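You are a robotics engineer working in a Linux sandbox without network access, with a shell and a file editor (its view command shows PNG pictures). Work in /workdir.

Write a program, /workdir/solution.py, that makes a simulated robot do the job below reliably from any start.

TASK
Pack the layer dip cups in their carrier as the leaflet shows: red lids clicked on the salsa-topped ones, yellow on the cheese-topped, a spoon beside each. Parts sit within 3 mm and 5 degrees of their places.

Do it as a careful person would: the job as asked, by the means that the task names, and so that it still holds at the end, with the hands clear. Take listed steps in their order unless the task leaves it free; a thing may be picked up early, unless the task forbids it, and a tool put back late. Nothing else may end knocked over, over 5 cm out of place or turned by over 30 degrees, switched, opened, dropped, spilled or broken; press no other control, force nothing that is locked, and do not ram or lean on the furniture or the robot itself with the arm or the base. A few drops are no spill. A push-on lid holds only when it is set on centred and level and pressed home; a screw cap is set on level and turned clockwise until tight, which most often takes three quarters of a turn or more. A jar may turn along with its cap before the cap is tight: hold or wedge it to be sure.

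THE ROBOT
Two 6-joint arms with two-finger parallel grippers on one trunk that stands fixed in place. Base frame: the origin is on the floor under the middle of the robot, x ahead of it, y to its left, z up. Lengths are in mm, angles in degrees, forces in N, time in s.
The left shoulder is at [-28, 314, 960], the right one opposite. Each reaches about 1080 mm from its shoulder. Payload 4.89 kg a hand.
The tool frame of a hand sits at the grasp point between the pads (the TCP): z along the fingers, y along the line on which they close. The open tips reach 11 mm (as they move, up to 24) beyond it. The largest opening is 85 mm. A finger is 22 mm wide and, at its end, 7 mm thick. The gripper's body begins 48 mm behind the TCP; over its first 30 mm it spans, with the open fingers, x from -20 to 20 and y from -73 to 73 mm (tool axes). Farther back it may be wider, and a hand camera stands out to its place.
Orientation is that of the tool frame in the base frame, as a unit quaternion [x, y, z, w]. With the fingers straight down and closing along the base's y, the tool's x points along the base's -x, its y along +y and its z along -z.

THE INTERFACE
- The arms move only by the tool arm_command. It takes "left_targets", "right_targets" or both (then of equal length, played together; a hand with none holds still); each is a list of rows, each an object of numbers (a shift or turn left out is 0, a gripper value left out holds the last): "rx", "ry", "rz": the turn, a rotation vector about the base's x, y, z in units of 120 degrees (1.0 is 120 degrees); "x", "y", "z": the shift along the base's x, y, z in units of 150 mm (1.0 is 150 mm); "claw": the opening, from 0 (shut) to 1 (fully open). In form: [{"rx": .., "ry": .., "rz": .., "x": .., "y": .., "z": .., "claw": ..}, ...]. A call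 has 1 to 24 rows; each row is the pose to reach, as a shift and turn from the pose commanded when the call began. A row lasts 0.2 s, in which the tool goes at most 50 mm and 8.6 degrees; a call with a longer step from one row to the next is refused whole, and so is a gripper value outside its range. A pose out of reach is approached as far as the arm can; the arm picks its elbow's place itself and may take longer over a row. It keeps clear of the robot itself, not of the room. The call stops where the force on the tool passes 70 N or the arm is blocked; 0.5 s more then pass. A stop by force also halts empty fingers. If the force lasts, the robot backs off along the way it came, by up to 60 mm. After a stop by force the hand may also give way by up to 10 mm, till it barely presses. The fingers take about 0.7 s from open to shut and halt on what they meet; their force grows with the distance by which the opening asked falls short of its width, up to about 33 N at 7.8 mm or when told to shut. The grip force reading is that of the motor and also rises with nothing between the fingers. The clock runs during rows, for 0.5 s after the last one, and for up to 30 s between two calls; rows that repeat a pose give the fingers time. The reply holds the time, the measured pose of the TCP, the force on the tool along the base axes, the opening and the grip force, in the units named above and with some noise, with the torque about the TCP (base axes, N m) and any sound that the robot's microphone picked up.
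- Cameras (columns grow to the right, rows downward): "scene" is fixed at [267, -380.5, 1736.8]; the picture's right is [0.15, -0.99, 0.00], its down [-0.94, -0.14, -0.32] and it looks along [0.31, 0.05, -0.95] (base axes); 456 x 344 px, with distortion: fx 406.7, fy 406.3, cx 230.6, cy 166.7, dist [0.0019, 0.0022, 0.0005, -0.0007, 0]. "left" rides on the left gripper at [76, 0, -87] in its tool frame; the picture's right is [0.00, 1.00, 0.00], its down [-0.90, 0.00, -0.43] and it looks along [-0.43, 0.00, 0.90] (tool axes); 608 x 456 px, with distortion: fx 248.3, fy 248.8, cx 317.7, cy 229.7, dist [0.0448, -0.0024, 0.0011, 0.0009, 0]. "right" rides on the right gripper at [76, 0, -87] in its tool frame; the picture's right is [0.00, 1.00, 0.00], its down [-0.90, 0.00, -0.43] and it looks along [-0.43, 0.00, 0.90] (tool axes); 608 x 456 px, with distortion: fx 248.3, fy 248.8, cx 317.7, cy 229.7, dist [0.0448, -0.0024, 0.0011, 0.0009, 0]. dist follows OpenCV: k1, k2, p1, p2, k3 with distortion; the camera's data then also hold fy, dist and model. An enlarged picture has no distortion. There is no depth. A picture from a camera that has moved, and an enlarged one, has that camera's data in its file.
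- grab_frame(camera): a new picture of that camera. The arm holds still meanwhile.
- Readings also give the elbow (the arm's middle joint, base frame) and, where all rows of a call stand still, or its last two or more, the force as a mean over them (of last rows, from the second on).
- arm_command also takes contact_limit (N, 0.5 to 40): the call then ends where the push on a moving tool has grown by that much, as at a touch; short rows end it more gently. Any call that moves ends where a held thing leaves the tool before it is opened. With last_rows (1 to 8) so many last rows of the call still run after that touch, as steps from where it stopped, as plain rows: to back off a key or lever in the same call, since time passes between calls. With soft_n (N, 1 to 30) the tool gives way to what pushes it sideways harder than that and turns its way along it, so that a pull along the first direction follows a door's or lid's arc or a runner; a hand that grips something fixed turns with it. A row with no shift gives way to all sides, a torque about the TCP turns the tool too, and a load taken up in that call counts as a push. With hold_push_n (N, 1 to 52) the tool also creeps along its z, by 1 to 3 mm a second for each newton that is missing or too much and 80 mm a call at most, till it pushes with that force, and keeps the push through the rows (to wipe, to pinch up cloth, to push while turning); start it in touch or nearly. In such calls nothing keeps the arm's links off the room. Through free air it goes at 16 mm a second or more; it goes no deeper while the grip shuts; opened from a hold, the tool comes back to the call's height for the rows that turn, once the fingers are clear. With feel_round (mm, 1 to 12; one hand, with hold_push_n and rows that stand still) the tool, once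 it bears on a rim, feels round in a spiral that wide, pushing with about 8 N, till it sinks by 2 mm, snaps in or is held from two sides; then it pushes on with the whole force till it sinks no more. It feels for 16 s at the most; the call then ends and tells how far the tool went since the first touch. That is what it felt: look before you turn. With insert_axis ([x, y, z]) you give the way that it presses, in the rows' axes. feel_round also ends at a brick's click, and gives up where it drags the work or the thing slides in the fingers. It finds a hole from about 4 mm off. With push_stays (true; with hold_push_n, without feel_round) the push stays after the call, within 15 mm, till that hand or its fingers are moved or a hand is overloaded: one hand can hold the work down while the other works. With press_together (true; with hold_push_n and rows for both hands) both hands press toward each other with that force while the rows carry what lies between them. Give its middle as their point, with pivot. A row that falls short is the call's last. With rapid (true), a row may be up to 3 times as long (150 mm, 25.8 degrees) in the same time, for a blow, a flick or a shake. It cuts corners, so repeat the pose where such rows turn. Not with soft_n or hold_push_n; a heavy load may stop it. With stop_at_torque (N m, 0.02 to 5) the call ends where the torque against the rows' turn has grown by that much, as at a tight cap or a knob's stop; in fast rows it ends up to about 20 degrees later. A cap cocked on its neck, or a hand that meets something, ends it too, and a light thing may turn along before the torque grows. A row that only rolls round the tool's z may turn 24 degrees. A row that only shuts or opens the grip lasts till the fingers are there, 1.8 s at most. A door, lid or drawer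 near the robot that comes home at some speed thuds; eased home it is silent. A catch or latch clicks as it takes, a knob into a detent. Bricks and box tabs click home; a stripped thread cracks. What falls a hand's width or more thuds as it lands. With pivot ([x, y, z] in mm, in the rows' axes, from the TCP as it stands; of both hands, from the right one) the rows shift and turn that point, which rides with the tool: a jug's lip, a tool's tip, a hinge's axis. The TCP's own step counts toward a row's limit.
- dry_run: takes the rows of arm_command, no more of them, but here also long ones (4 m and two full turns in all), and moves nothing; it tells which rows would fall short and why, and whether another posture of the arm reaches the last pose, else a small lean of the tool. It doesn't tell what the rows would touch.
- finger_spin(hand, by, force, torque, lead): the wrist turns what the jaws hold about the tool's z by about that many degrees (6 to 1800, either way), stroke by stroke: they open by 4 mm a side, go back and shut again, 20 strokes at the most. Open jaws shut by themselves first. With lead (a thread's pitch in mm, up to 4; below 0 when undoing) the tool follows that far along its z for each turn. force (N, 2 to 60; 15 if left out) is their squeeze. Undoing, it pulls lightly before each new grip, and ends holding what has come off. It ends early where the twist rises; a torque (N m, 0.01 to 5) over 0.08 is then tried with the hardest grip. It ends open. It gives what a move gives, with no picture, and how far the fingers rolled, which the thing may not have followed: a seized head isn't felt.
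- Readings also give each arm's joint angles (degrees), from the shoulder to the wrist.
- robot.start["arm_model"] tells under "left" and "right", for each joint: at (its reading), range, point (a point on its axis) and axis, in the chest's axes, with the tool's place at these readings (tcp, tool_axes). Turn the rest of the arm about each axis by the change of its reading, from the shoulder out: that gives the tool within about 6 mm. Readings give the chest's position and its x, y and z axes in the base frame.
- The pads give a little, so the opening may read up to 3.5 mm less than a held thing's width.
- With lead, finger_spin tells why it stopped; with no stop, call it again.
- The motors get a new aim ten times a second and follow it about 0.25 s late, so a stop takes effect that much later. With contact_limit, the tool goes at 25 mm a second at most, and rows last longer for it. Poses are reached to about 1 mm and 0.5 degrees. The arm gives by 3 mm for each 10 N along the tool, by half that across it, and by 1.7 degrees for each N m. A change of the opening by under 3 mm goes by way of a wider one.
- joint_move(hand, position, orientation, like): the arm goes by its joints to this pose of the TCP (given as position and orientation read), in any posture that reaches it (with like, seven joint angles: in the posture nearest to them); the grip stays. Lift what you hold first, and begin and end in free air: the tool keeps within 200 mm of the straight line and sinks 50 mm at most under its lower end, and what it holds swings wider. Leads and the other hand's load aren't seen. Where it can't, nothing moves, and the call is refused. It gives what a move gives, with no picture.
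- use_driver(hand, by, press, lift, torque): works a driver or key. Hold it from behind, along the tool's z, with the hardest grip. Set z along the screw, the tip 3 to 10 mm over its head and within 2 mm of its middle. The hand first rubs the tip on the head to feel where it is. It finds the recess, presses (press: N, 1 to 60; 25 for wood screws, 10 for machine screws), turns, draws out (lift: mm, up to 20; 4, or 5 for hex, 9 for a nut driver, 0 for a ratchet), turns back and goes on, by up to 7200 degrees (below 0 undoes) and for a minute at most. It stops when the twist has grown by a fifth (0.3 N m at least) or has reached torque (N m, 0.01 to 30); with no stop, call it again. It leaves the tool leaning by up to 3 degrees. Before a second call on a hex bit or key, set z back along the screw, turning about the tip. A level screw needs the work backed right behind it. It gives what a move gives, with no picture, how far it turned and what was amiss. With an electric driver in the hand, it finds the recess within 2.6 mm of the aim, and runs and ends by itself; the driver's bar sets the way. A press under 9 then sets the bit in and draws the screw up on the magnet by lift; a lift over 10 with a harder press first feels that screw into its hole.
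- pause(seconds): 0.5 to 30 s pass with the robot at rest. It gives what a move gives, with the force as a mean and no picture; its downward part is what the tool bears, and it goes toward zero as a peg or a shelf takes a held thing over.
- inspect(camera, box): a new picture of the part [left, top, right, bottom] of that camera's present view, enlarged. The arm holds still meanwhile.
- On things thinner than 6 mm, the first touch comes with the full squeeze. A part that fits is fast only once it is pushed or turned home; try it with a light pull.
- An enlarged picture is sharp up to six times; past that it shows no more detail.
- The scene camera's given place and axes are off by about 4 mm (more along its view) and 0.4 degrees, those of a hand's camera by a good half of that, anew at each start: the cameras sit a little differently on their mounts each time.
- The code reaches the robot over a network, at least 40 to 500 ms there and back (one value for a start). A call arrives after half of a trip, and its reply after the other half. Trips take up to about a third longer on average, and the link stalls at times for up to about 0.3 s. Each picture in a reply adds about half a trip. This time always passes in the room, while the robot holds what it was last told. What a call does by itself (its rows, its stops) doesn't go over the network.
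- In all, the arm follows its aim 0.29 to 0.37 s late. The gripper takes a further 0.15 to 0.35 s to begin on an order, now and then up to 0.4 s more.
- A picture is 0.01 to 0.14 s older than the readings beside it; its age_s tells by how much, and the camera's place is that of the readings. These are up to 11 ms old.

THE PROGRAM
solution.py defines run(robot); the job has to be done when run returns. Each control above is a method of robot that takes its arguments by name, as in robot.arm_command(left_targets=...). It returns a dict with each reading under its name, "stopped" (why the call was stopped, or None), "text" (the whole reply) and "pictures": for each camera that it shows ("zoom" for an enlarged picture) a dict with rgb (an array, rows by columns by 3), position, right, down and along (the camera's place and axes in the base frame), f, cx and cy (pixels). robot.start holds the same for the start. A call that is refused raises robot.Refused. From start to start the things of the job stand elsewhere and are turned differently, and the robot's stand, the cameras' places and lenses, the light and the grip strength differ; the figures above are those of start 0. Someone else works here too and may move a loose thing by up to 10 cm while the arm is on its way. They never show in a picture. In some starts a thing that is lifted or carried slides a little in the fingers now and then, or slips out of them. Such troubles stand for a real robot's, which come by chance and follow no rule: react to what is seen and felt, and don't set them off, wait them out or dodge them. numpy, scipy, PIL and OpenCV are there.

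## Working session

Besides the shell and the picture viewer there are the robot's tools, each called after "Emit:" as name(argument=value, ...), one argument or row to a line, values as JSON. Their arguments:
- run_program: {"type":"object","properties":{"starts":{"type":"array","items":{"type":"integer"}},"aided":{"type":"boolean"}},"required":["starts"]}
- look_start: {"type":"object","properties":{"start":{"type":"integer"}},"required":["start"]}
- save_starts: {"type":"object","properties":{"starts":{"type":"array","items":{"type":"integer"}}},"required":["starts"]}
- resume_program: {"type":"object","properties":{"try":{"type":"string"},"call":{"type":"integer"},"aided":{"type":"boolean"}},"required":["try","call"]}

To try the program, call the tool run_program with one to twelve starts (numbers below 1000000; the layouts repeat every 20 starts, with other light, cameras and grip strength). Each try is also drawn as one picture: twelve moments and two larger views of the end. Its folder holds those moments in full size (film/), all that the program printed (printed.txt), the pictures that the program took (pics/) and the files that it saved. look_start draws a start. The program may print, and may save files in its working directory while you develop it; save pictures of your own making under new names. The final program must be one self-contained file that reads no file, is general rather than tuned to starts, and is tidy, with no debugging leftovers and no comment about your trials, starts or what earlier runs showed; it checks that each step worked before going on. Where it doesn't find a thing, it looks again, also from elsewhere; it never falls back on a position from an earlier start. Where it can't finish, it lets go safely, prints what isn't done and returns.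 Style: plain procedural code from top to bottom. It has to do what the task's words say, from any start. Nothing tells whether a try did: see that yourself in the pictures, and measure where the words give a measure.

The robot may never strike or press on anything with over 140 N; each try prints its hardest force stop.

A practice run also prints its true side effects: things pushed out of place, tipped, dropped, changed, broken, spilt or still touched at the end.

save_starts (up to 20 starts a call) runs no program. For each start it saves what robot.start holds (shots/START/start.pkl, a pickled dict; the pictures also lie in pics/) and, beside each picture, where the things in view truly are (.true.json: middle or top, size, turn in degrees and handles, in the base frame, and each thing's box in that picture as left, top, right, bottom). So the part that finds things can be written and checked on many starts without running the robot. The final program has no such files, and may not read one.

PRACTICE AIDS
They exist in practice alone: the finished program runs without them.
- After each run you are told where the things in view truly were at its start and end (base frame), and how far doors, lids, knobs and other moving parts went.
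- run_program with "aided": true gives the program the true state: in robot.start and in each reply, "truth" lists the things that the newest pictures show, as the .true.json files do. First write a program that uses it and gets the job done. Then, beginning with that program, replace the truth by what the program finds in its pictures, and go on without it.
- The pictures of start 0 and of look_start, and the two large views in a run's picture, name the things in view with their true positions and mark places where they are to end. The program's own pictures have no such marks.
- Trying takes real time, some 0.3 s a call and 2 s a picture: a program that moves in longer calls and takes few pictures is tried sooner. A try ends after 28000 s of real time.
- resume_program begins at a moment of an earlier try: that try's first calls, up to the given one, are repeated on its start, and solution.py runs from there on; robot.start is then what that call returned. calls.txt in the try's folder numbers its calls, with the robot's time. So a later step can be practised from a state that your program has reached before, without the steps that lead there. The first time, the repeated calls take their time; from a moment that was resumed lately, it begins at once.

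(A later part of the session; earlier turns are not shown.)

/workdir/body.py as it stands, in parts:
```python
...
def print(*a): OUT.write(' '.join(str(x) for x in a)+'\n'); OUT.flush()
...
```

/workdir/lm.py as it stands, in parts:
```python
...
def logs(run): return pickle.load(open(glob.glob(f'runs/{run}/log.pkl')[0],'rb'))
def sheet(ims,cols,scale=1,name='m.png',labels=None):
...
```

View /workdir/m.png

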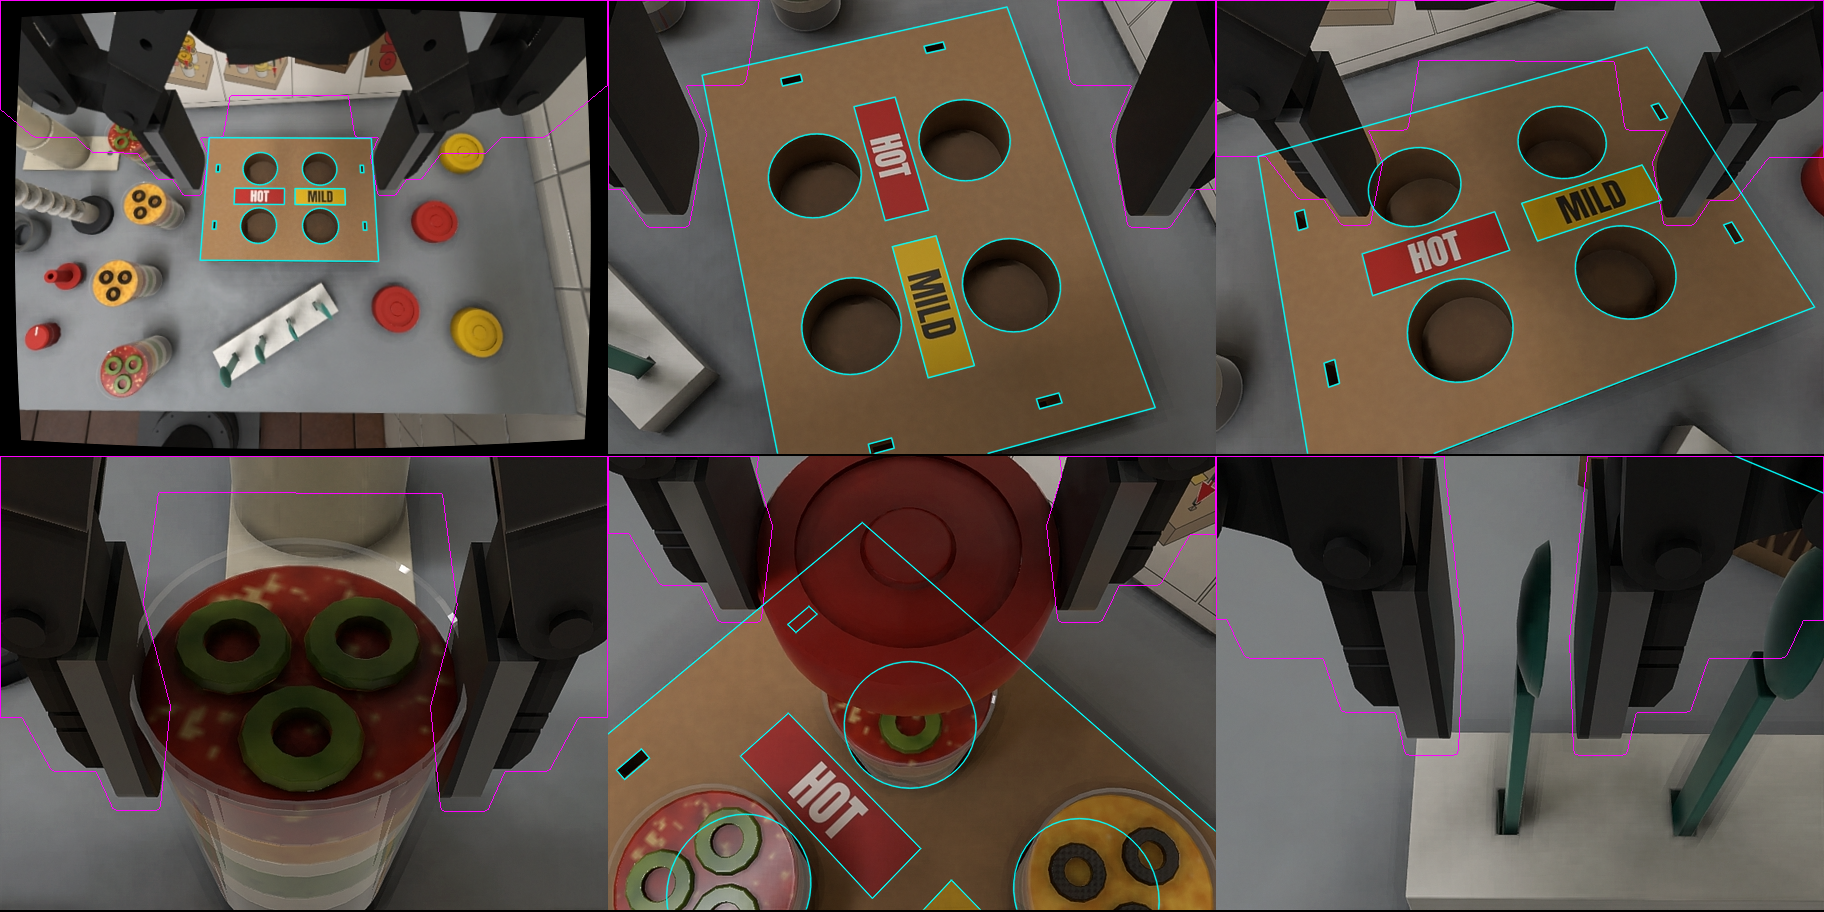

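```bash
cd /workdir && ls && for f in src/*.py; do echo "#### $f"; cat $f; done; cat build.sh
```

```text
body.py
build.sh
col.py
core.py
lib.py
lm.py
m.png
meas.py
mont.py
ortho.py
pics
runs
shots
slides.py
solution.py
src
start0
t1.py
tab.py
tools.py
#### src/a_head.py
"""Pack four layer dip cups into their carrier, click their lids on and add a spoon to each.

The right arm does the work and its hand camera does the seeing. Lengths are in mm and
angles in degrees. A pose is a 4x4 matrix in the base frame.
"""
from types import SimpleNamespace

import cv2
import numpy as np
from numpy.linalg import inv, norm
from scipy.optimize import least_squares
from scipy.spatial.transform import Rotation

#### src/b_geom.py
# ---------------------------------------------------------------------------- geometry


def shift(x=0.0, y=0.0, z=0.0):
    pose = np.eye(4)
    pose[:3, 3] = x, y, z
    return pose


def turn(x=0.0, y=0.0, z=0.0):
    """Pose that turns by a rotation vector."""
    pose = np.eye(4)
    pose[:3, :3] = Rotation.from_rotvec([x, y, z], degrees=True).as_matrix()
    return pose


def nudge(six):
    return shift(*six[:3]) @ turn(*six[3:])


def put(pose, points):
    return np.asarray(points, float) @ pose[:3, :3].T + pose[:3, 3]


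def turn_between(start, end):
    """Rotation vector, about the base axes, that leads from one pose to another."""
    return Rotation.from_matrix(end[:3, :3] @ start[:3, :3].T).as_rotvec(degrees=True)


def heading(pose):
    return np.degrees(np.arctan2(pose[1, 0], pose[0, 0]))


def lean(pose):
    return np.degrees(np.arccos(np.clip(pose[2, 2], -1, 1)))


def apart(first, second):
    """Level distance between two poses."""
    return norm(first[:2, 3] - second[:2, 3])


def box(xs, ys, zs):
    return np.array([(x, y, z) for x in xs for y in ys for z in zs], float)


def circle(radius, z, x=0.0, y=0.0, count=48):
    angle = np.linspace(0, 2 * np.pi, count, endpoint=False)
    return np.c_[x + radius * np.cos(angle), y + radius * np.sin(angle), np.full(count, z)]


#### src/c_parts.py
# ---------------------------------------------------------------------------- the parts
# The carrier's pose is the middle of its top, with x from the HOT to the MILD end.
# A cup's or lid's pose is the middle of its underside. A spoon's pose is the end of its
# handle, with z toward the bowl and x out of the bowl's hollow.

CARRIER_SIZE = (224.0, 168.0, 32.0)
WELLS = [(-40.0, 39.0), (-40.0, -39.0), (40.0, 39.0), (40.0, -39.0)]
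SLOTS = [(-97.0, 39.0), (-97.0, -39.0), (97.0, 39.0), (97.0, -39.0)]
WELL_RADIUS, SOCKET_DEPTH = 23.2, 28.0
CUP_HEIGHT, TOPPING_HEIGHT, TOPPING_RADIUS = 68.0, 62.0, 24.7
LID_RADIUS, LID_HEIGHT, LID_SEAT = 29.0, 14.0, 60.0
SPOON_LENGTH, HANDLE_LENGTH, BOWL_MIDDLE = 98.0, 72.0, 85.0
RACK_SIZE, RACK_FLOOR = (156.0, 40.0, 24.0), 4.0

# Weights on red, green and blue that make a surface stand out from what lies around it.
BROWN = np.array([1.0, 0.0, -1.0])
RED = np.array([1.0, -1.0, 0.0])
YELLOW = np.array([0.0, 1.0, -1.2])
CHEESE = np.array([0.5, 0.5, -1.2])
TEAL = np.array([-1.0, 0.6, 0.4])

# An outline is a convex set of points and the weights that are higher inside than outside.
CARRIER_OUTLINES = (
    [(box((-112, 112), (-84, 84), [0]), BROWN),
     (box((-73, -7), (-11, 11), [0]), RED),
     (box((7, 73), (-11, 11), [0]), YELLOW)]
    + [(circle(WELL_RADIUS, 0, x, y), -BROWN) for x, y in WELLS]
    + [(box((x - 2.3, x + 2.3), (y - 5.3, y + 5.3), [0]), -BROWN) for x, y in SLOTS])


def fingertip_reach(gap):
    """How far the fingertips stand beyond the tool point; they swing out as they close."""
    return np.sqrt(57.1 ** 2 - (gap / 2 - 4.9) ** 2) - 32.5


def hand_boxes(gap):
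    """Boxes around the fingers, their links and the palm, in the tool frame."""
    pad, tip = gap / 2, fingertip_reach(gap)
    boxes = [((-20, 20), (-45, 45), (-90, -48)), ((-38, 38), (-38, 38), (-90, -75))]
    for side in (-1, 1):
        boxes += [((-11, 11), (side * pad, side * (pad + 7)), (tip - 38, tip)),
                  ((-8, 8), (side * pad, side * (pad + 16)), (tip - 38, tip - 8)),
                  ((-20, 20), (side * pad, side * (pad + 20)), (tip - 55, tip - 38)),
                  ((-20, 20), (side * min(pad, 20), side * max(pad + 32, 62)), (-90, tip - 45))]
    return boxes


#### src/d_vision.py
# ---------------------------------------------------------------------------- seeing


def given_camera_pose(picture):
    axes = np.column_stack([picture["right"], picture["down"], picture["along"]])
    pose = shift(*picture["position"])
    pose[:3, :3] = Rotation.from_matrix(axes).as_matrix()
    return pose


def lens_matrix(picture):
    return np.array([[picture["f"], 0, picture["cx"]],
                     [0, picture.get("fy", picture["f"]), picture["cy"]],
                     [0, 0, 1.0]])


def make_view(job, picture):
    """A hand camera picture without distortion or colour cast, and where it was taken."""
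    lens, rgb = lens_matrix(picture), picture["rgb"]
    if "dist" in picture:
        rgb = cv2.undistort(rgb, lens, np.array(picture["dist"], float))
    given = given_camera_pose(picture)
    view = SimpleNamespace(rgb=(rgb / job.white).astype(np.float32), lens=lens,
                           camera=given @ job.camera_error, tool=given @ inv(job.mount))
    gap = job.reading["right_finger_gap"]
    view.hand = cover(view, [put(view.tool, box(*edges)) for edges in hand_boxes(gap)], 0.6)
    return view


def project(lens, camera, points):
    local = (np.atleast_2d(points) - camera[:3, 3]) @ camera[:3, :3]
    return local[:, :2] / np.maximum(local[:, 2:], 3.0) * np.diag(lens)[:2] + lens[:2, 2]


def cover(view, bodies, margin):
    """Mask of the pixels that these convex bodies hide, grown by about margin mm."""
    mask = np.zeros(view.rgb.shape[:2], np.uint8)
    for points in bodies:
        depth = (points - view.camera[:3, 3]) @ view.camera[:3, 2]
        if depth.max() > 5:
            pixels = project(view.lens, view.camera, points).round().astype(np.int32)
            hull = cv2.convexHull(pixels)
            width = 2 * margin * view.lens[0, 0] / max(depth.mean(), 50)
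            cv2.fillConvexPoly(mask, hull, 1)
            cv2.polylines(mask, [hull], True, 1, int(width) + 1)
    return mask


def sample(image, pixels, outside=0):
    pixels = pixels.astype(np.float32)
    return cv2.remap(image, pixels[..., 0], pixels[..., 1], cv2.INTER_LINEAR,
                     borderValue=(outside,) * 4)


def colour_masks(rgb):
    """Which pixels have the colour of which surface; the counter is neutral by now."""
    hue, saturation, value = cv2.split(cv2.cvtColor(rgb, cv2.COLOR_RGB2HSV))
    hue = (hue + 40) % 360 - 40

    def band(low, high, least, most=1.0):
        return ((hue > low) & (hue <= high) & (saturation > least) & (saturation <= most)
                & (value > 0.15))

    return {"card": band(22, 35, 0.40, 0.62) & (value > 0.55),
            "red": band(-12, 15, 0.45),
            "yellow": band(37.5, 52, 0.50),
            "cheese": band(28, 40, 0.60),
            "pepper": band(52, 100, 0.40),
            "olive": (value < 0.55) & (saturation < 0.7),
            "teal": band(135, 190, 0.22),
            "counter": (saturation < 0.045) & (value > 0.45) & (value < 1.5)}


def from_above(view, middle, half, height, cell):
    """The view as a map of the level plane at a height: colours, and which cells are seen.

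    Rows run along x and columns along y, from middle - half to middle + half.
    """
    steps = np.arange(-half, half + cell / 2, cell)
    x, y = np.meshgrid(middle[0] + steps, middle[1] + steps, indexing="ij")
    points = np.c_[x.ravel(), y.ravel(), np.full(x.size, height)]
    pixels = project(view.lens, view.camera, points).reshape(*x.shape, 2)
    return sample(view.rgb, pixels), sample(view.hand, pixels, 1) == 0


def find_edges(view, outlines, pose, reach, hidden):
    """Search up to reach mm across the outlines, as they look at this pose, for their edges.

    Returns points on the model, outward normals, the pixels found and their weights.
    """
    found = []
    for points, weights in outlines:
        placed = put(pose, points)
        corners = project(view.lens, view.camera, placed)
        start = cv2.convexHull(corners.astype(np.float32), returnPoints=False)[:, 0]
        end = np.roll(start, -1)
        sides = corners[end] - corners[start]
        lengths = np.maximum(norm(sides, axis=1), 1e-6)
        passed = np.cumsum(lengths)
        along = np.linspace(0, passed[-1], int(np.clip(passed[-1] / 4, 16, 300)), endpoint=False)
        side = np.searchsorted(passed, along)
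        share = (1 - (passed[side] - along) / lengths[side])[:, None]
        model = points[start[side]] * (1 - share) + points[end[side]] * share
        normals = np.c_[sides[side, 1], -sides[side, 0]] / lengths[side, None]
        pixels = project(view.lens, view.camera, put(pose, model))

        scale = view.lens[0, 0] / norm(placed.mean(axis=0) - view.camera[:3, 3])
        span = max(int(round(reach * scale)), 2)
        offsets = np.arange(-span - 2.0, span + 2.5)
        across = pixels[:, None] + normals[:, None] * offsets[None, :, None]
        contrast = cv2.GaussianBlur(view.rgb @ weights.astype(np.float32), (0, 0), 0.8)
        profile = sample(contrast, across)
        drop = profile[:, :-2] - profile[:, 2:]
        blocked = sample(hidden, across, 1) > 0
        drop[blocked[:, :-2] | blocked[:, 2:]] = 0
        nearness = 1 - 0.4 * (offsets[2:-2] / span) ** 2
        best = np.argmax(drop[:, 1:-1] * nearness, axis=1) + 1
        before, peak, after = (drop[np.arange(len(best)), best + k] for k in (-1, 0, 1))
        between = 0.5 * (after - before) / np.maximum(2 * peak - before - after, 1e-6)
        step = offsets[best + 1] + np.clip(between, -0.5, 0.5)
        seen = ~blocked[:, span:span + 5].any(axis=1)
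        strength = np.clip((peak - 0.015) / 0.04, 0, 1)
        found.append([a[seen] for a in (model, normals, pixels + normals * step[:, None], strength)])
    return [np.concatenate(column) for column in zip(*found)]


def fit_pose(views, outlines, pose, freedom, reach, in_front=(), camera_freedom=0.0):
    """Move a pose until its outlines lie on the edges in the views.

    freedom holds the expected errors along and about the pose's own axes (0 is fixed).
    With camera_freedom the camera's error on its mount is solved for as well.
    Returns the pose, the share of the visible outline that fits and the camera's correction.
    """
    spread = np.r_[freedom, camera_freedom * np.array([1, 1, 1, 0.1, 0.1, 0.1])]
    free = spread > 0
    hidden = [view.hand | cover(view, in_front, 1.5) for view in views]
    values = np.zeros(12)

    def unpack(chosen):
        values[free] = chosen * spread[free]
        return pose @ nudge(values[:6]), nudge(values[6:])

    def misses(chosen):
        moved, correction = unpack(chosen)
        return np.concatenate([
            np.sum((project(view.lens, view.camera @ correction, put(moved, model)) - pixels)
                   * normals, axis=1) for view, (model, normals, pixels, _) in zip(views, edges)])

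    chosen = np.zeros(free.sum())
    for span in (reach, reach, reach / 2, max(reach / 4, 0.8), 0.8):
        moved, correction = unpack(chosen)
        edges = [find_edges(SimpleNamespace(rgb=view.rgb, lens=view.lens,
                                            camera=view.camera @ correction),
                            outlines, moved, span, mask) for view, mask in zip(views, hidden)]
        strength = np.concatenate([edge[3] for edge in edges])
        if len(strength) < 12:
            return pose, 0.0, np.eye(4)
        pixel = norm(moved[:3, 3] - views[0].camera[:3, 3]) / views[0].lens[0, 0]
        for slack in np.maximum(np.array([0.6, 0.3, 0.15]) * span / pixel, 0.6):
            weight = np.sqrt(strength / (1 + (misses(chosen) / slack) ** 2) ** 2) / 3
            chosen = least_squares(lambda v: np.r_[misses(v) * weight, v], chosen,
                                   max_nfev=3).x
    support = np.mean((np.abs(misses(chosen)) < max(1.0, 0.35 / pixel)) & (strength > 0.3))
    moved, correction = unpack(chosen)
    return moved, support, correction


cat src/[a-z]_*.py > core.py
```

```bash
cd /workdir && for f in lib.py body.py lm.py t1.py; do echo "#### $f"; cat $f; done
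```

```text
#### lib.py
import numpy as np, cv2, pickle
from scipy.spatial.transform import Rotation as Rot
DOWN=np.array([[-1.,0,0],[0,1,0],[0,0,-1]])
def Rz(a): return Rot.from_euler('z',a,degrees=True).as_matrix()
def Ry(a): return Rot.from_euler('y',a,degrees=True).as_matrix()
def Rx(a): return Rot.from_euler('x',a,degrees=True).as_matrix()
S={}
def init(robot):
    S['robot']=robot; S['last']=robot.start
    for h in ('left','right'):
        S[h]=[np.array(robot.start[h+'_position']),Rot.from_quat(robot.start[h+'_orientation']).as_matrix()]
def move(h,p,R=None,claw=None,step=45,hold=0,**kw):
    p=np.array(p,float); p0,R0=S[h]
    if R is None: R=R0
    rv=Rot.from_matrix(R@R0.T).as_rotvec(degrees=True)
    n=int(max(1,np.ceil(np.linalg.norm(p-p0)/step),np.ceil(np.linalg.norm(rv)/8)))
    if n+hold>24:
        move(h,(p+p0)/2,Rot.from_rotvec(rv/2,degrees=True).as_matrix()@R0,claw,step,**kw)
        return move(h,p,R,claw,step,hold,**kw)
    rows=[]
    for i in list(range(1,n+1))+[n]*hold:
        d=(p-p0)*i/n/150; r=rv*i/n/120
        row=dict(x=d[0],y=d[1],z=d[2],rx=r[0],ry=r[1],rz=r[2])
        if claw is not None: row['claw']=claw
        rows.append({k:float(v) for k,v in row.items()})
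    r=S['robot'].arm_command(**{h+'_targets':rows},**kw)
    S['last']=r
    S[h]=[p,R]
    if r['stopped']:
        S[h]=[np.array(r[h+'_position']),Rot.from_quat(r[h+'_orientation']).as_matrix()]
    return r
def project(pic,P):
    P=np.atleast_2d(P)-pic['position']
    z=P@pic['along']; x=P@pic['right']/z; y=P@pic['down']/z
    if 'dist' in pic:
        k1,k2,p1,p2,k3=pic['dist']; r2=x*x+y*y; g=1+k1*r2+k2*r2**2+k3*r2**3
        x,y=x*g+2*p1*x*y+p2*(r2+2*x*x),y*g+p1*(r2+2*y*y)+2*p2*x*y
    return np.c_[pic['cx']+pic['f']*x,pic['cy']+pic.get('fy',pic['f'])*y]
def campose(h,R,p):
    pic=dict(S['robot'].start['pictures'][h])
    R0=Rot.from_quat(S['robot'].start[h+'_orientation']).as_matrix(); p0=np.array(S['robot'].start[h+'_position'])
    D=R@R0.T
    pic['position']=p+D@(pic['position']-p0)
    for k in ('right','down','along'): pic[k]=D@pic[k]
    return pic
def zoom(h,P,half):
    pic=campose(h,S[h][1],S[h][0]); u,v=project(pic,P)[0]
    w=max(51,half*pic['f']/np.linalg.norm(P-pic['position']))
    u=np.clip(u,w,608-w); v=np.clip(v,w*.75,456-w*.75)
    return S['robot'].inspect(camera=h,box=[int(u-w),int(v-w*.75),int(u+w),int(v+w*.75)])
#### body.py
np.set_printoptions(precision=1,suppress=True,linewidth=200)
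LOG=[]
OUT=open('out.txt','w')
def print(*a): OUT.write(' '.join(str(x) for x in a)+'\n'); OUT.flush()
def pose(r): return np.array(r['right_position']),Rot.from_quat(r['right_orientation']).as_matrix()
def go(p,R=None,claw=None,step=45,tag='',**kw):
    p=np.array(p,float); p0,R0=S['right']
    if R is None: R=R0
    rv=Rot.from_matrix(R@R0.T).as_rotvec(degrees=True)
    n=int(max(1,np.ceil(np.linalg.norm(p-p0)/step),np.ceil(np.linalg.norm(rv)/8)))
    done=0
    while done<n:
        k=min(24,n-done); rows=[]
        for i in range(1,k+1):
            d=(p-p0)*i/n/150; r=rv*i/n/120
            row=dict(x=d[0],y=d[1],z=d[2],rx=r[0],ry=r[1],rz=r[2])
            if claw is not None: row['claw']=claw/85
            rows.append({a:float(v) for a,v in row.items()})
        r=S['robot'].arm_command(right_targets=rows,**kw); S['last']=r; done+=k
        for l in r['text'].split('\n'):
            if not l.startswith(('left','right','chest','time','truth','stopped')): print('  NOTE',tag,r['time'],l)
        if r['stopped']:
            m=pose(r)[0]; u=p-p0; f=np.clip((m-p0)@u/max(u@u,1e-6),0,1)
            S['right']=[p0+f*u,Rot.from_rotvec(rv*f,degrees=True).as_matrix()@R0]
            if 'as much as was asked' not in r['stopped']: print('  STOP',tag,r['time'],m,r['stopped'])
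            return r
    S['right']=[p,R]
    if np.linalg.norm(pose(r)[0]-p)>4: print('  SHORT',tag,p,pose(r)[0])
    return r
def grip(mm):
    S['last']=S['robot'].arm_command(right_targets=[{'claw':mm/85}]); return S['last']['right_finger_gap']
def keep(r,tag):
    pic=list(r['pictures'].values())[0]
    LOG.append(dict(tag=tag,pic=pic,read={k:v for k,v in S['last'].items() if k.startswith('right')},truth=r['truth'],aim=list(S['right'])))
    S['T']=r['truth']; return r
def wide(tag): return keep(S['robot'].grab_frame(camera='right'),tag)
def zm(P,half,tag): return keep(zoom('right',np.array(P,float),half),tag)
def near(name,P):
    c=[t for t in S['T'] if t['name']==name]
    return min(c,key=lambda t:np.linalg.norm(np.array(t['centre'])-P)) if c else None
def cap_y(p,R):
    w=p-242*R[:,2]; d=w[:2]-[60,-420]; a=np.arctan2(d[1],d[0])-np.arcsin(min(1,134/np.linalg.norm(d)))
    n=np.array([-np.sin(a),np.cos(a),0]); e=np.cross(R[:,2],n); e/=np.linalg.norm(e)
    return (w-100*e-187*n)[1]-45*abs(np.sin(a))
def inhand(name,tag,off):
    p,R=pose(S['last']); t=near(name,p+off)
    if t: print('  ',tag,S['last']['time'],'gap',S['last']['right_finger_gap'],'rel',np.array(t['centre'])-p-off,'yaw',t['yaw'],'tilt',t['tilt'])
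    else: print('  ',tag,'not seen')
def view(c,yaw,pitch,dist,tag,half=150):
    R=Rz(yaw)@Ry(pitch)@DOWN
    d=R@(Ry(-33)@[0,0,1]); cam=c-dist*d
    p=cam-R@[76,0,-87]
    go(p,R,claw=85,tag=tag); wide(tag+'w'); zm(c,half,tag)
def run(robot):
    try: job(robot)
    finally: pickle.dump(LOG,open('log.pkl','wb'))
def job(robot):
    init(robot); S['last']=robot.start
    T=robot.start['truth']
    wall=[t for t in T if t['name']=='auger'][0]['centre'][1]-640
    move('left',S['left'][0]+[0,0,80]); move('left',[400,330,1120]); 
    go([560,-250,1200],Ry(15)@DOWN); wide('survey')
    T=T+[t for t in S['T'] if all(np.linalg.norm(np.array(t['centre'])-u['centre'])>10 for u in T)]
    g=lambda n:[np.array(t['centre']) for t in T if t['name']==n]
    car=[t for t in T if t['name']=='cup carrier'][0]
    c=np.array(car['centre'])+[0,0,16]
    for i,(yaw,pitch,dist) in enumerate([(0,15,330),(0,-10,260),(75,10,300),(-75,10,300),(-20,5,200)]):
        view(c,yaw,pitch,dist,'cal%d'%i)
    def carrier():
        t=near('cup carrier',c) or car
        return np.array(t['centre'])+[0,0,16],t['yaw']
    for name,sx in (('hot dip cup',-1),('mild dip cup',1)):
        for P,sy in zip(g(name),(1,-1)):
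            R=Rz(90)@DOWN
            go([*S['right'][0][:2],960]); go([*P[:2],960],R,claw=70); 
            for k in range(3):
                go([*P[:2],860]); wide('cupw'); t=near(name,P); Q=np.array(t['centre'])
                if np.linalg.norm(Q-P)<3: break
                print('  MOVED',name,P,Q); P=Q
            zm(P+[0,0,28],60,'cup')
            r=go([*P[:2],804],contact_limit=4,step=10)
            if r['stopped']: print('  touched cup',pose(r)[0])
            grip(0); zm(P+[0,0,28],50,'cup grip'); off=np.array([0,0,-30.]); inhand(name,'cup gripped',off)
            go([*P[:2],900],step=30); zm(P+[0,0,124],50,'cup lifted'); inhand(name,'lifted',off)
            c,cy=carrier(); w=c+Rz(cy)@[40*sx,39*sy,0]
            go([*w[:2],900],Rz(45)@DOWN,step=30); zm(w+[0,0,60],110,'cup over'); inhand(name,'over',off)
            c,cy=carrier(); w=c+Rz(cy)@[40*sx,39*sy,0]
            go([*w[:2],842],step=20); go([*w[:2],815],contact_limit=4,step=5)
            r=go([*w[:2],800],contact_limit=3,step=1); print('  cup down',pose(r)[0]-w)
            grip(64); go([*w[:2],870]); zm(w+[0,0,30],110,'cup placed'); inhand(name,'placed',np.array([0,0,-92]))
    for name,cupname,sx in (('red cup lid','hot dip cup',-1),('yellow cup lid','mild dip cup',1)):
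        for P,sy in zip(g(name),(1,-1)):
            go([*S['right'][0][:2],930])
            for k in range(3):
                for tilt in range(0,50,5):
                    G=Ry(tilt)@DOWN; R=Rz(90)@G
                    p=np.array([*P[:2],742+11*np.sin(np.radians(tilt))])+Rz(90)@[-0.15*tilt,0,0]-20*R[:,2]
                    if cap_y(p,R)>wall+25 and (tilt>=15 or P[1]-wall>130): break
                print('  lid',P,'wall',P[1]-wall,'tilt',tilt)
                go([*p[:2],930],R,claw=72); go([*p[:2],p[2]+60]); wide('lidw'); t=near(name,P); Q=np.array(t['centre'])
                if np.linalg.norm(Q-P)<3: break
                print('  MOVED',name,P,Q); P=Q; go([*p[:2],930])
            zm(P,60,'lid')
            r=go(p,contact_limit=4,step=10)
            if r['stopped']: print('  touched lid',pose(r)[0]-p)
            grip(0); zm(P,45,'lid grip'); off=P-p; inhand(name,'lid gripped',off)
            go([*p[:2],900],step=30); zm(S['right'][0]+off,45,'lid lifted'); inhand(name,'lifted',off)
            c,cy=carrier(); w=c+Rz(cy)@[40*sx,39*sy,0]
            R2=Rz(45)@G; off=Rz(-45)@off
            go([*(w-off)[:2],900],R2,step=30); zm(w+[0,0,40],90,'lid over'); inhand(name,'over',off)
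            t=near(cupname,w); w=np.array([*t['centre'][:2],811.])
            go(w-off+[0,0,25],step=20); zm(w+[0,0,15],60,'lid hover'); inhand(name,'hover',off)
            go(w-off+[0,0,12],step=5)
            r=go(w-off-[0,0,8],contact_limit=15,step=1,tag='press'); print('  lid down',pose(r)[0]+off-w,r['right_force'])
            grip(68); go([*S['right'][0][:2],880]); zm(w,110,'lid placed'); t=near(name,w); print('  placed',np.array(t['centre'])-w,t['tilt'])
    sps=g('tasting spoon')
    for P,(sx,sy) in zip(sps,((1,1),(1,-1),(-1,1),(-1,-1))):
        go([*S['right'][0][:2],940]); name='tasting spoon'
        t=[t for t in T if list(t['centre'])==list(P)][0]
        for k in range(3):
            R=Rz(t['yaw']+90)@DOWN
            go([*P[:2],940],R,claw=20); go([*P[:2],885]); wide('spoonw'); t=near(name,P); Q=np.array(t['centre'])
            if np.linalg.norm(Q-P)<3: break
            print('  MOVED',name,P,Q); P=Q
        zm(P+[0,0,20],60,'spoon')
        P=Q
        go([*P[:2],836],contact_limit=4,step=10); zm(P+[0,0,20],50,'spoon between')
        grip(0); zm(P+[0,0,20],50,'spoon grip'); off=np.array([0,0,-43.]); inhand(name,'spoon gripped',off)
        go([*P[:2],940],step=30); zm(S['right'][0]+[0,0,-25],50,'spoon lifted'); inhand(name,'lifted',off)
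        c,cy=carrier(); s=c+Rz(cy)@[97*sx,39*sy,0]
        go([*s[:2],940],Rz(cy+90)@DOWN,step=30); zm(s,110,'spoon over'); inhand(name,'over',off)
        c,cy=carrier(); s=c+Rz(cy)@[97*sx,39*sy,0]
        go([*s[:2],870],step=20); zm(s+[0,0,20],30,'spoon hover'); inhand(name,'hover',off)
        r=go([*s[:2],859],step=1,contact_limit=3)
        if r['stopped']:
            zm(s+[0,0,20],30,'spoon touch')
            r=robot.arm_command(right_targets=[{'z':0.0}]*2,hold_push_n=5,feel_round=4); S['last']=r; S['right'][0]=pose(r)[0]
        else: r=go([*s[:2],834],step=3,contact_limit=3)
        print('  feel',pose(r)[0]-s,[l for l in r['text'].split('\n') if not l.startswith(('left','right','chest','truth'))])
        zm(s+[0,0,20],30,'spoon felt'); inhand(name,'felt',off)
        grip(16); go([*S['right'][0][:2],900]); zm(s+[0,0,30],60,'spoon placed'); t=near(name,s); print('  placed',np.array(t['centre'])-s,t['yaw']-cy,t['tilt'])
    go([*S['right'][0][:2],1000]); view(c,0,15,330,'end')
#### lm.py
import pickle,sys,numpy as np,cv2,glob
from PIL import Image
def logs(run): return pickle.load(open(glob.glob(f'runs/{run}/log.pkl')[0],'rb'))
def sheet(ims,cols,scale=1,name='m.png',labels=None):
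    w,h=int(608*scale),int(456*scale)
    W=np.zeros((h*((len(ims)+cols-1)//cols),w*cols,3),np.uint8)
    for i,im in enumerate(ims):
        im=np.ascontiguousarray(im[::-1,::-1]); f=min(w/im.shape[1],h/im.shape[0])
        im=cv2.resize(im,(int(im.shape[1]*f),int(im.shape[0]*f)),interpolation=cv2.INTER_AREA)
        if labels: cv2.putText(im,str(labels[i]),(4,14),0,.45,(0,255,255),1)
        W[(i//cols)*h:(i//cols)*h+im.shape[0],(i%cols)*w:(i%cols)*w+im.shape[1]]=im
    Image.fromarray(W).save(name)
#### t1.py
from lm import *
from core import *
import time
np.set_printoptions(precision=2,suppress=True,linewidth=200)
runs=[r.split('/')[1] for r in sorted(glob.glob('runs/00[78]_*'))]
def mkjob(r):
    L=logs(r); st=pickle.load(open(f"shots/{r.split('start')[1]}/start.pkl",'rb'))
    tool=shift(*st['right_position']); tool[:3,:3]=Rotation.from_quat(st['right_orientation']).as_matrix()
    job=SimpleNamespace(white=np.ones(3),camera_error=np.eye(4),mount=inv(tool)@given_camera_pose(st['pictures']['right']),reading=L[0]['read'])
    car=[t for t in L[0]['truth'] if t['name']=='cup carrier'][0]
    job.carrier=shift(*car['centre'])@shift(z=16)@turn(z=car['yaw'])
    v=make_view(job,L[0]['pic'])
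    ring=put(job.carrier,[[x,y,-32] for x in range(-150,151,5) for y in range(-120,121,5) if abs(x)>130 or abs(y)>105])
    job.white=np.median(sample(v.rgb,project(v.lens,v.camera,ring)[None])[0],0)
    return job,L
def V(job,e):
    job.reading=e['read']; return make_view(job,e['pic'])
def draw(v,outl,pose,job=None,hand=True):
    im=np.ascontiguousarray((v.rgb*110).clip(0,255).astype(np.uint8))
    if hand: cv2.drawContours(im,cv2.findContours(v.hand,cv2.RETR_LIST,cv2.CHAIN_APPROX_NONE)[0],-1,(255,0,255),1)
    for pts,w in outl:
        h=cv2.convexHull((project(v.lens,v.camera,put(pose,pts))*16).astype(np.int32)); cv2.polylines(im,[h],True,(0,255,255),1,cv2.LINE_AA,4)
    return im
def calib(job,L):
    vs=[V(job,e) for e in L if e['tag'] in('cal0','cal1','cal2','cal3','cal4')]
    P,s,c=fit_pose(vs,CARRIER_OUTLINES,job.carrier,[5,5,5,0,0,3],5,camera_freedom=3)
    job.camera_error=c; job.true=job.carrier; job.carrier=P; return s
if __name__=='__main__':
    ims=[]
    for r in runs:
        job,L=mkjob(r); t=time.time(); s=calib(job,L); c=job.camera_error
        print(r,'%.1fs sup %.2f'%(time.time()-t,s),'car',job.carrier[:3,3]-job.true[:3,3],'cam',c[:3,3],turn_between(np.eye(4),c))
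        o=[]
        for e in L:
            if e['tag'] in('cal0','cal1','cal2','cal3','cal4'):
                P,s,_=fit_pose([V(job,e)],CARRIER_OUTLINES,job.carrier,[5,5,5,0,0,3],2); o.append(P[:3,3]-job.carrier[:3,3])
        print('      ',*o)
        if r==runs[0]:
            for tag in ('cal0w','cal2','cal4','cup grip','lid over','spoon between'):
                v=V(job,[e for e in L if e['tag']==tag][0]); ims.append(draw(v,CARRIER_OUTLINES,job.carrier))
    sheet(ims,3)
```

```bash
cd /workdir && python -c "
from lm import *
runs=[r.split('/')[1] for r in sorted(glob.glob('runs/00[78]_*'))]
ims=[];lab=[]
for r in runs[:12]:
    L=logs(r); ims.append(L[0]['pic']['rgb']); lab.append(r)
sheet(ims,3,1,labels=lab)
L=logs(runs[0]); print([e['tag'] for e in L]); print(L[0]['truth']); print({k:v for k,v in L[0]['pic'].items() if k!='rgb'})
"
```

```text
['survey', 'cal0w', 'cal0', 'cal1w', 'cal1', 'cal2w', 'cal2', 'cal3w', 'cal3', 'cal4w', 'cal4', 'cupw', 'cup', 'cup grip', 'cup lifted', 'cup over', 'cup placed', 'cupw', 'cup', 'cup grip', 'cup lifted', 'cup over', 'cup placed', 'cupw', 'cup', 'cup grip', 'cup lifted', 'cup over', 'cup placed', 'cupw', 'cup', 'cup grip', 'cup lifted', 'cup over', 'cup placed', 'lidw', 'lid', 'lid grip', 'lid lifted', 'lid over', 'lid hover', 'lid placed', 'lidw', 'lid', 'lid grip', 'lid lifted', 'lid over', 'lid hover', 'lid placed', 'lidw', 'lid', 'lid grip', 'lid lifted', 'lid over', 'lid hover', 'lid placed', 'lidw', 'lid', 'lid grip', 'lid lifted', 'lid over', 'lid hover', 'lid placed', 'spoonw', 'spoon', 'spoon between', 'spoon grip', 'spoon lifted', 'spoon over', 'spoon hover', 'spoon felt', 'spoon placed', 'spoonw', 'spoon', 'spoon between', 'spoon grip', 'spoon lifted', 'spoon over', 'spoon hover', 'spoon felt', 'spoon placed',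 'spoonw', 'spoon', 'spoon between', 'spoon grip', 'spoon lifted', 'spoon over', 'spoon hover', 'spoon felt', 'spoon placed', 'spoonw', 'spoon', 'spoon between', 'spoon grip', 'spoon lifted', 'spoon over', 'spoon hover', 'spoon felt', 'spoon placed', 'endw', 'end']
[{'name': 'cup carrier', 'centre': [685.0, -335.0, 756.0], 'size': [224.0, 168.0, 32.0], 'yaw': -90.0, 'tilt': 0, 'foot_top_z': [740.0, 772.0]}, {'name': 'hot dip cup', 'centre': [754.0, -132.0, 774.0], 'size': [52.0, 52.0, 68.0], 'yaw': -108.0, 'tilt': 0, 'foot_top_z': [740.0, 808.0]}, {'name': 'tasting spoon', 'centre': [487.0, -273.0, 793.0], 'size': [4.0, 18.0, 98.0], 'yaw': -58.0, 'tilt': 3, 'foot_top_z': [744.0, 842.0]}, {'name': 'hot dip cup', 'centre': [485.0, -163.0, 774.0], 'size': [52.0, 52.0, 68.0], 'yaw': -76.0, 'tilt': 0, 'foot_top_z': [740.0, 808.0]}, {'name': 'tasting spoon', 'centre': [507.0, -305.0, 793.0], 'size': [4.0, 18.0, 98.0], 'yaw': -58.0, 'tilt': 3, 'foot_top_z': [744.0, 842.0]}, {'name': 'mild dip cup', 'centre': [665.0, -164.0, 774.0], 'size': [52.0, 52.0, 68.0], 'yaw': 21.0, 'tilt': 0, 'foot_top_z': [740.0, 808.0]}, {'name': 'tasting spoon', 'centre': [527.0, -338.0, 793.0], 'size': [4.0, 18.0, 98.0], 'yaw': -58.0, 'tilt': 3, 'foot_top_z': [744.0, 842.0]}, {'name': 'mild dip cup', 'centre': [574.0, -142.0, 774.0], 'size': [52.0, 52.0, 68.0], 'yaw': 40.0, 'tilt': 0, 'foot_top_z': [740.0, 808.0]}, {'name': 'tasting spoon', 'centre': [547.0, -370.0, 793.0], 'size': [4.0, 18.0, 98.0], 'yaw': -58.0, 'tilt': 3, 'foot_top_z': [744.0, 842.0]}, {'name': 'red cup lid', 'centre': [657.0, -536.0, 747.0], 'size': [58.0, 58.0, 14.0], 'yaw': -175.0, 'tilt': 0, 'foot_top_z': [740.0, 754.0]}, {'name': 'red cup lid', 'centre': [541.0, -474.0, 747.0], 'size': [58.0, 58.0, 14.0], 'yaw': -57.0, 'tilt':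 0, 'foot_top_z': [740.0, 754.0]}, {'name': 'yellow cup lid', 'centre': [514.0, -575.0, 747.0], 'size': [58.0, 58.0, 14.0], 'yaw': 103.0, 'tilt': 0, 'foot_top_z': [740.0, 754.0]}, {'name': 'yellow cup lid', 'centre': [760.0, -586.0, 747.0], 'size': [58.0, 58.0, 14.0], 'yaw': -114.0, 'tilt': 0, 'foot_top_z': [740.0, 754.0]}, {'name': 'small fountain tier', 'centre': [501.0, 305.0, 755.0], 'size': [84.0, 84.0, 30.0], 'yaw': -90.0, 'tilt': 0, 'foot_top_z': [740.0, 770.0]}, {'name': 'medium fountain tier', 'centre': [570.0, 417.0, 756.0], 'size': [108.0, 108.0, 33.0], 'yaw': -90.0, 'tilt': 0, 'foot_top_z': [740.0, 773.0]}, {'name': 'auger', 'centre': [665.0, -55.0, 839.0], 'size': [27.0, 27.0, 181.0], 'yaw': -90.0, 'tilt': 0, 'foot_top_z': [749.0, 930.0]}]
{'position': array([ 507. , -250.8, 1306.6]), 'right': array([-0.0041,  1.    ,  0.0013]), 'down': array([0.9827, 0.0038, 0.1852]), 'along': array([ 0.1852,  0.0021, -0.9827]), 'f': 248.3, 'cx': 317.7, 'cy': 229.7, 'fy': 248.8, 'dist': array([ 0.0448, -0.0024,  0.0011,  0.0009,  0.    ]), 'model': 'radial', 'age_s': 0.044}
```

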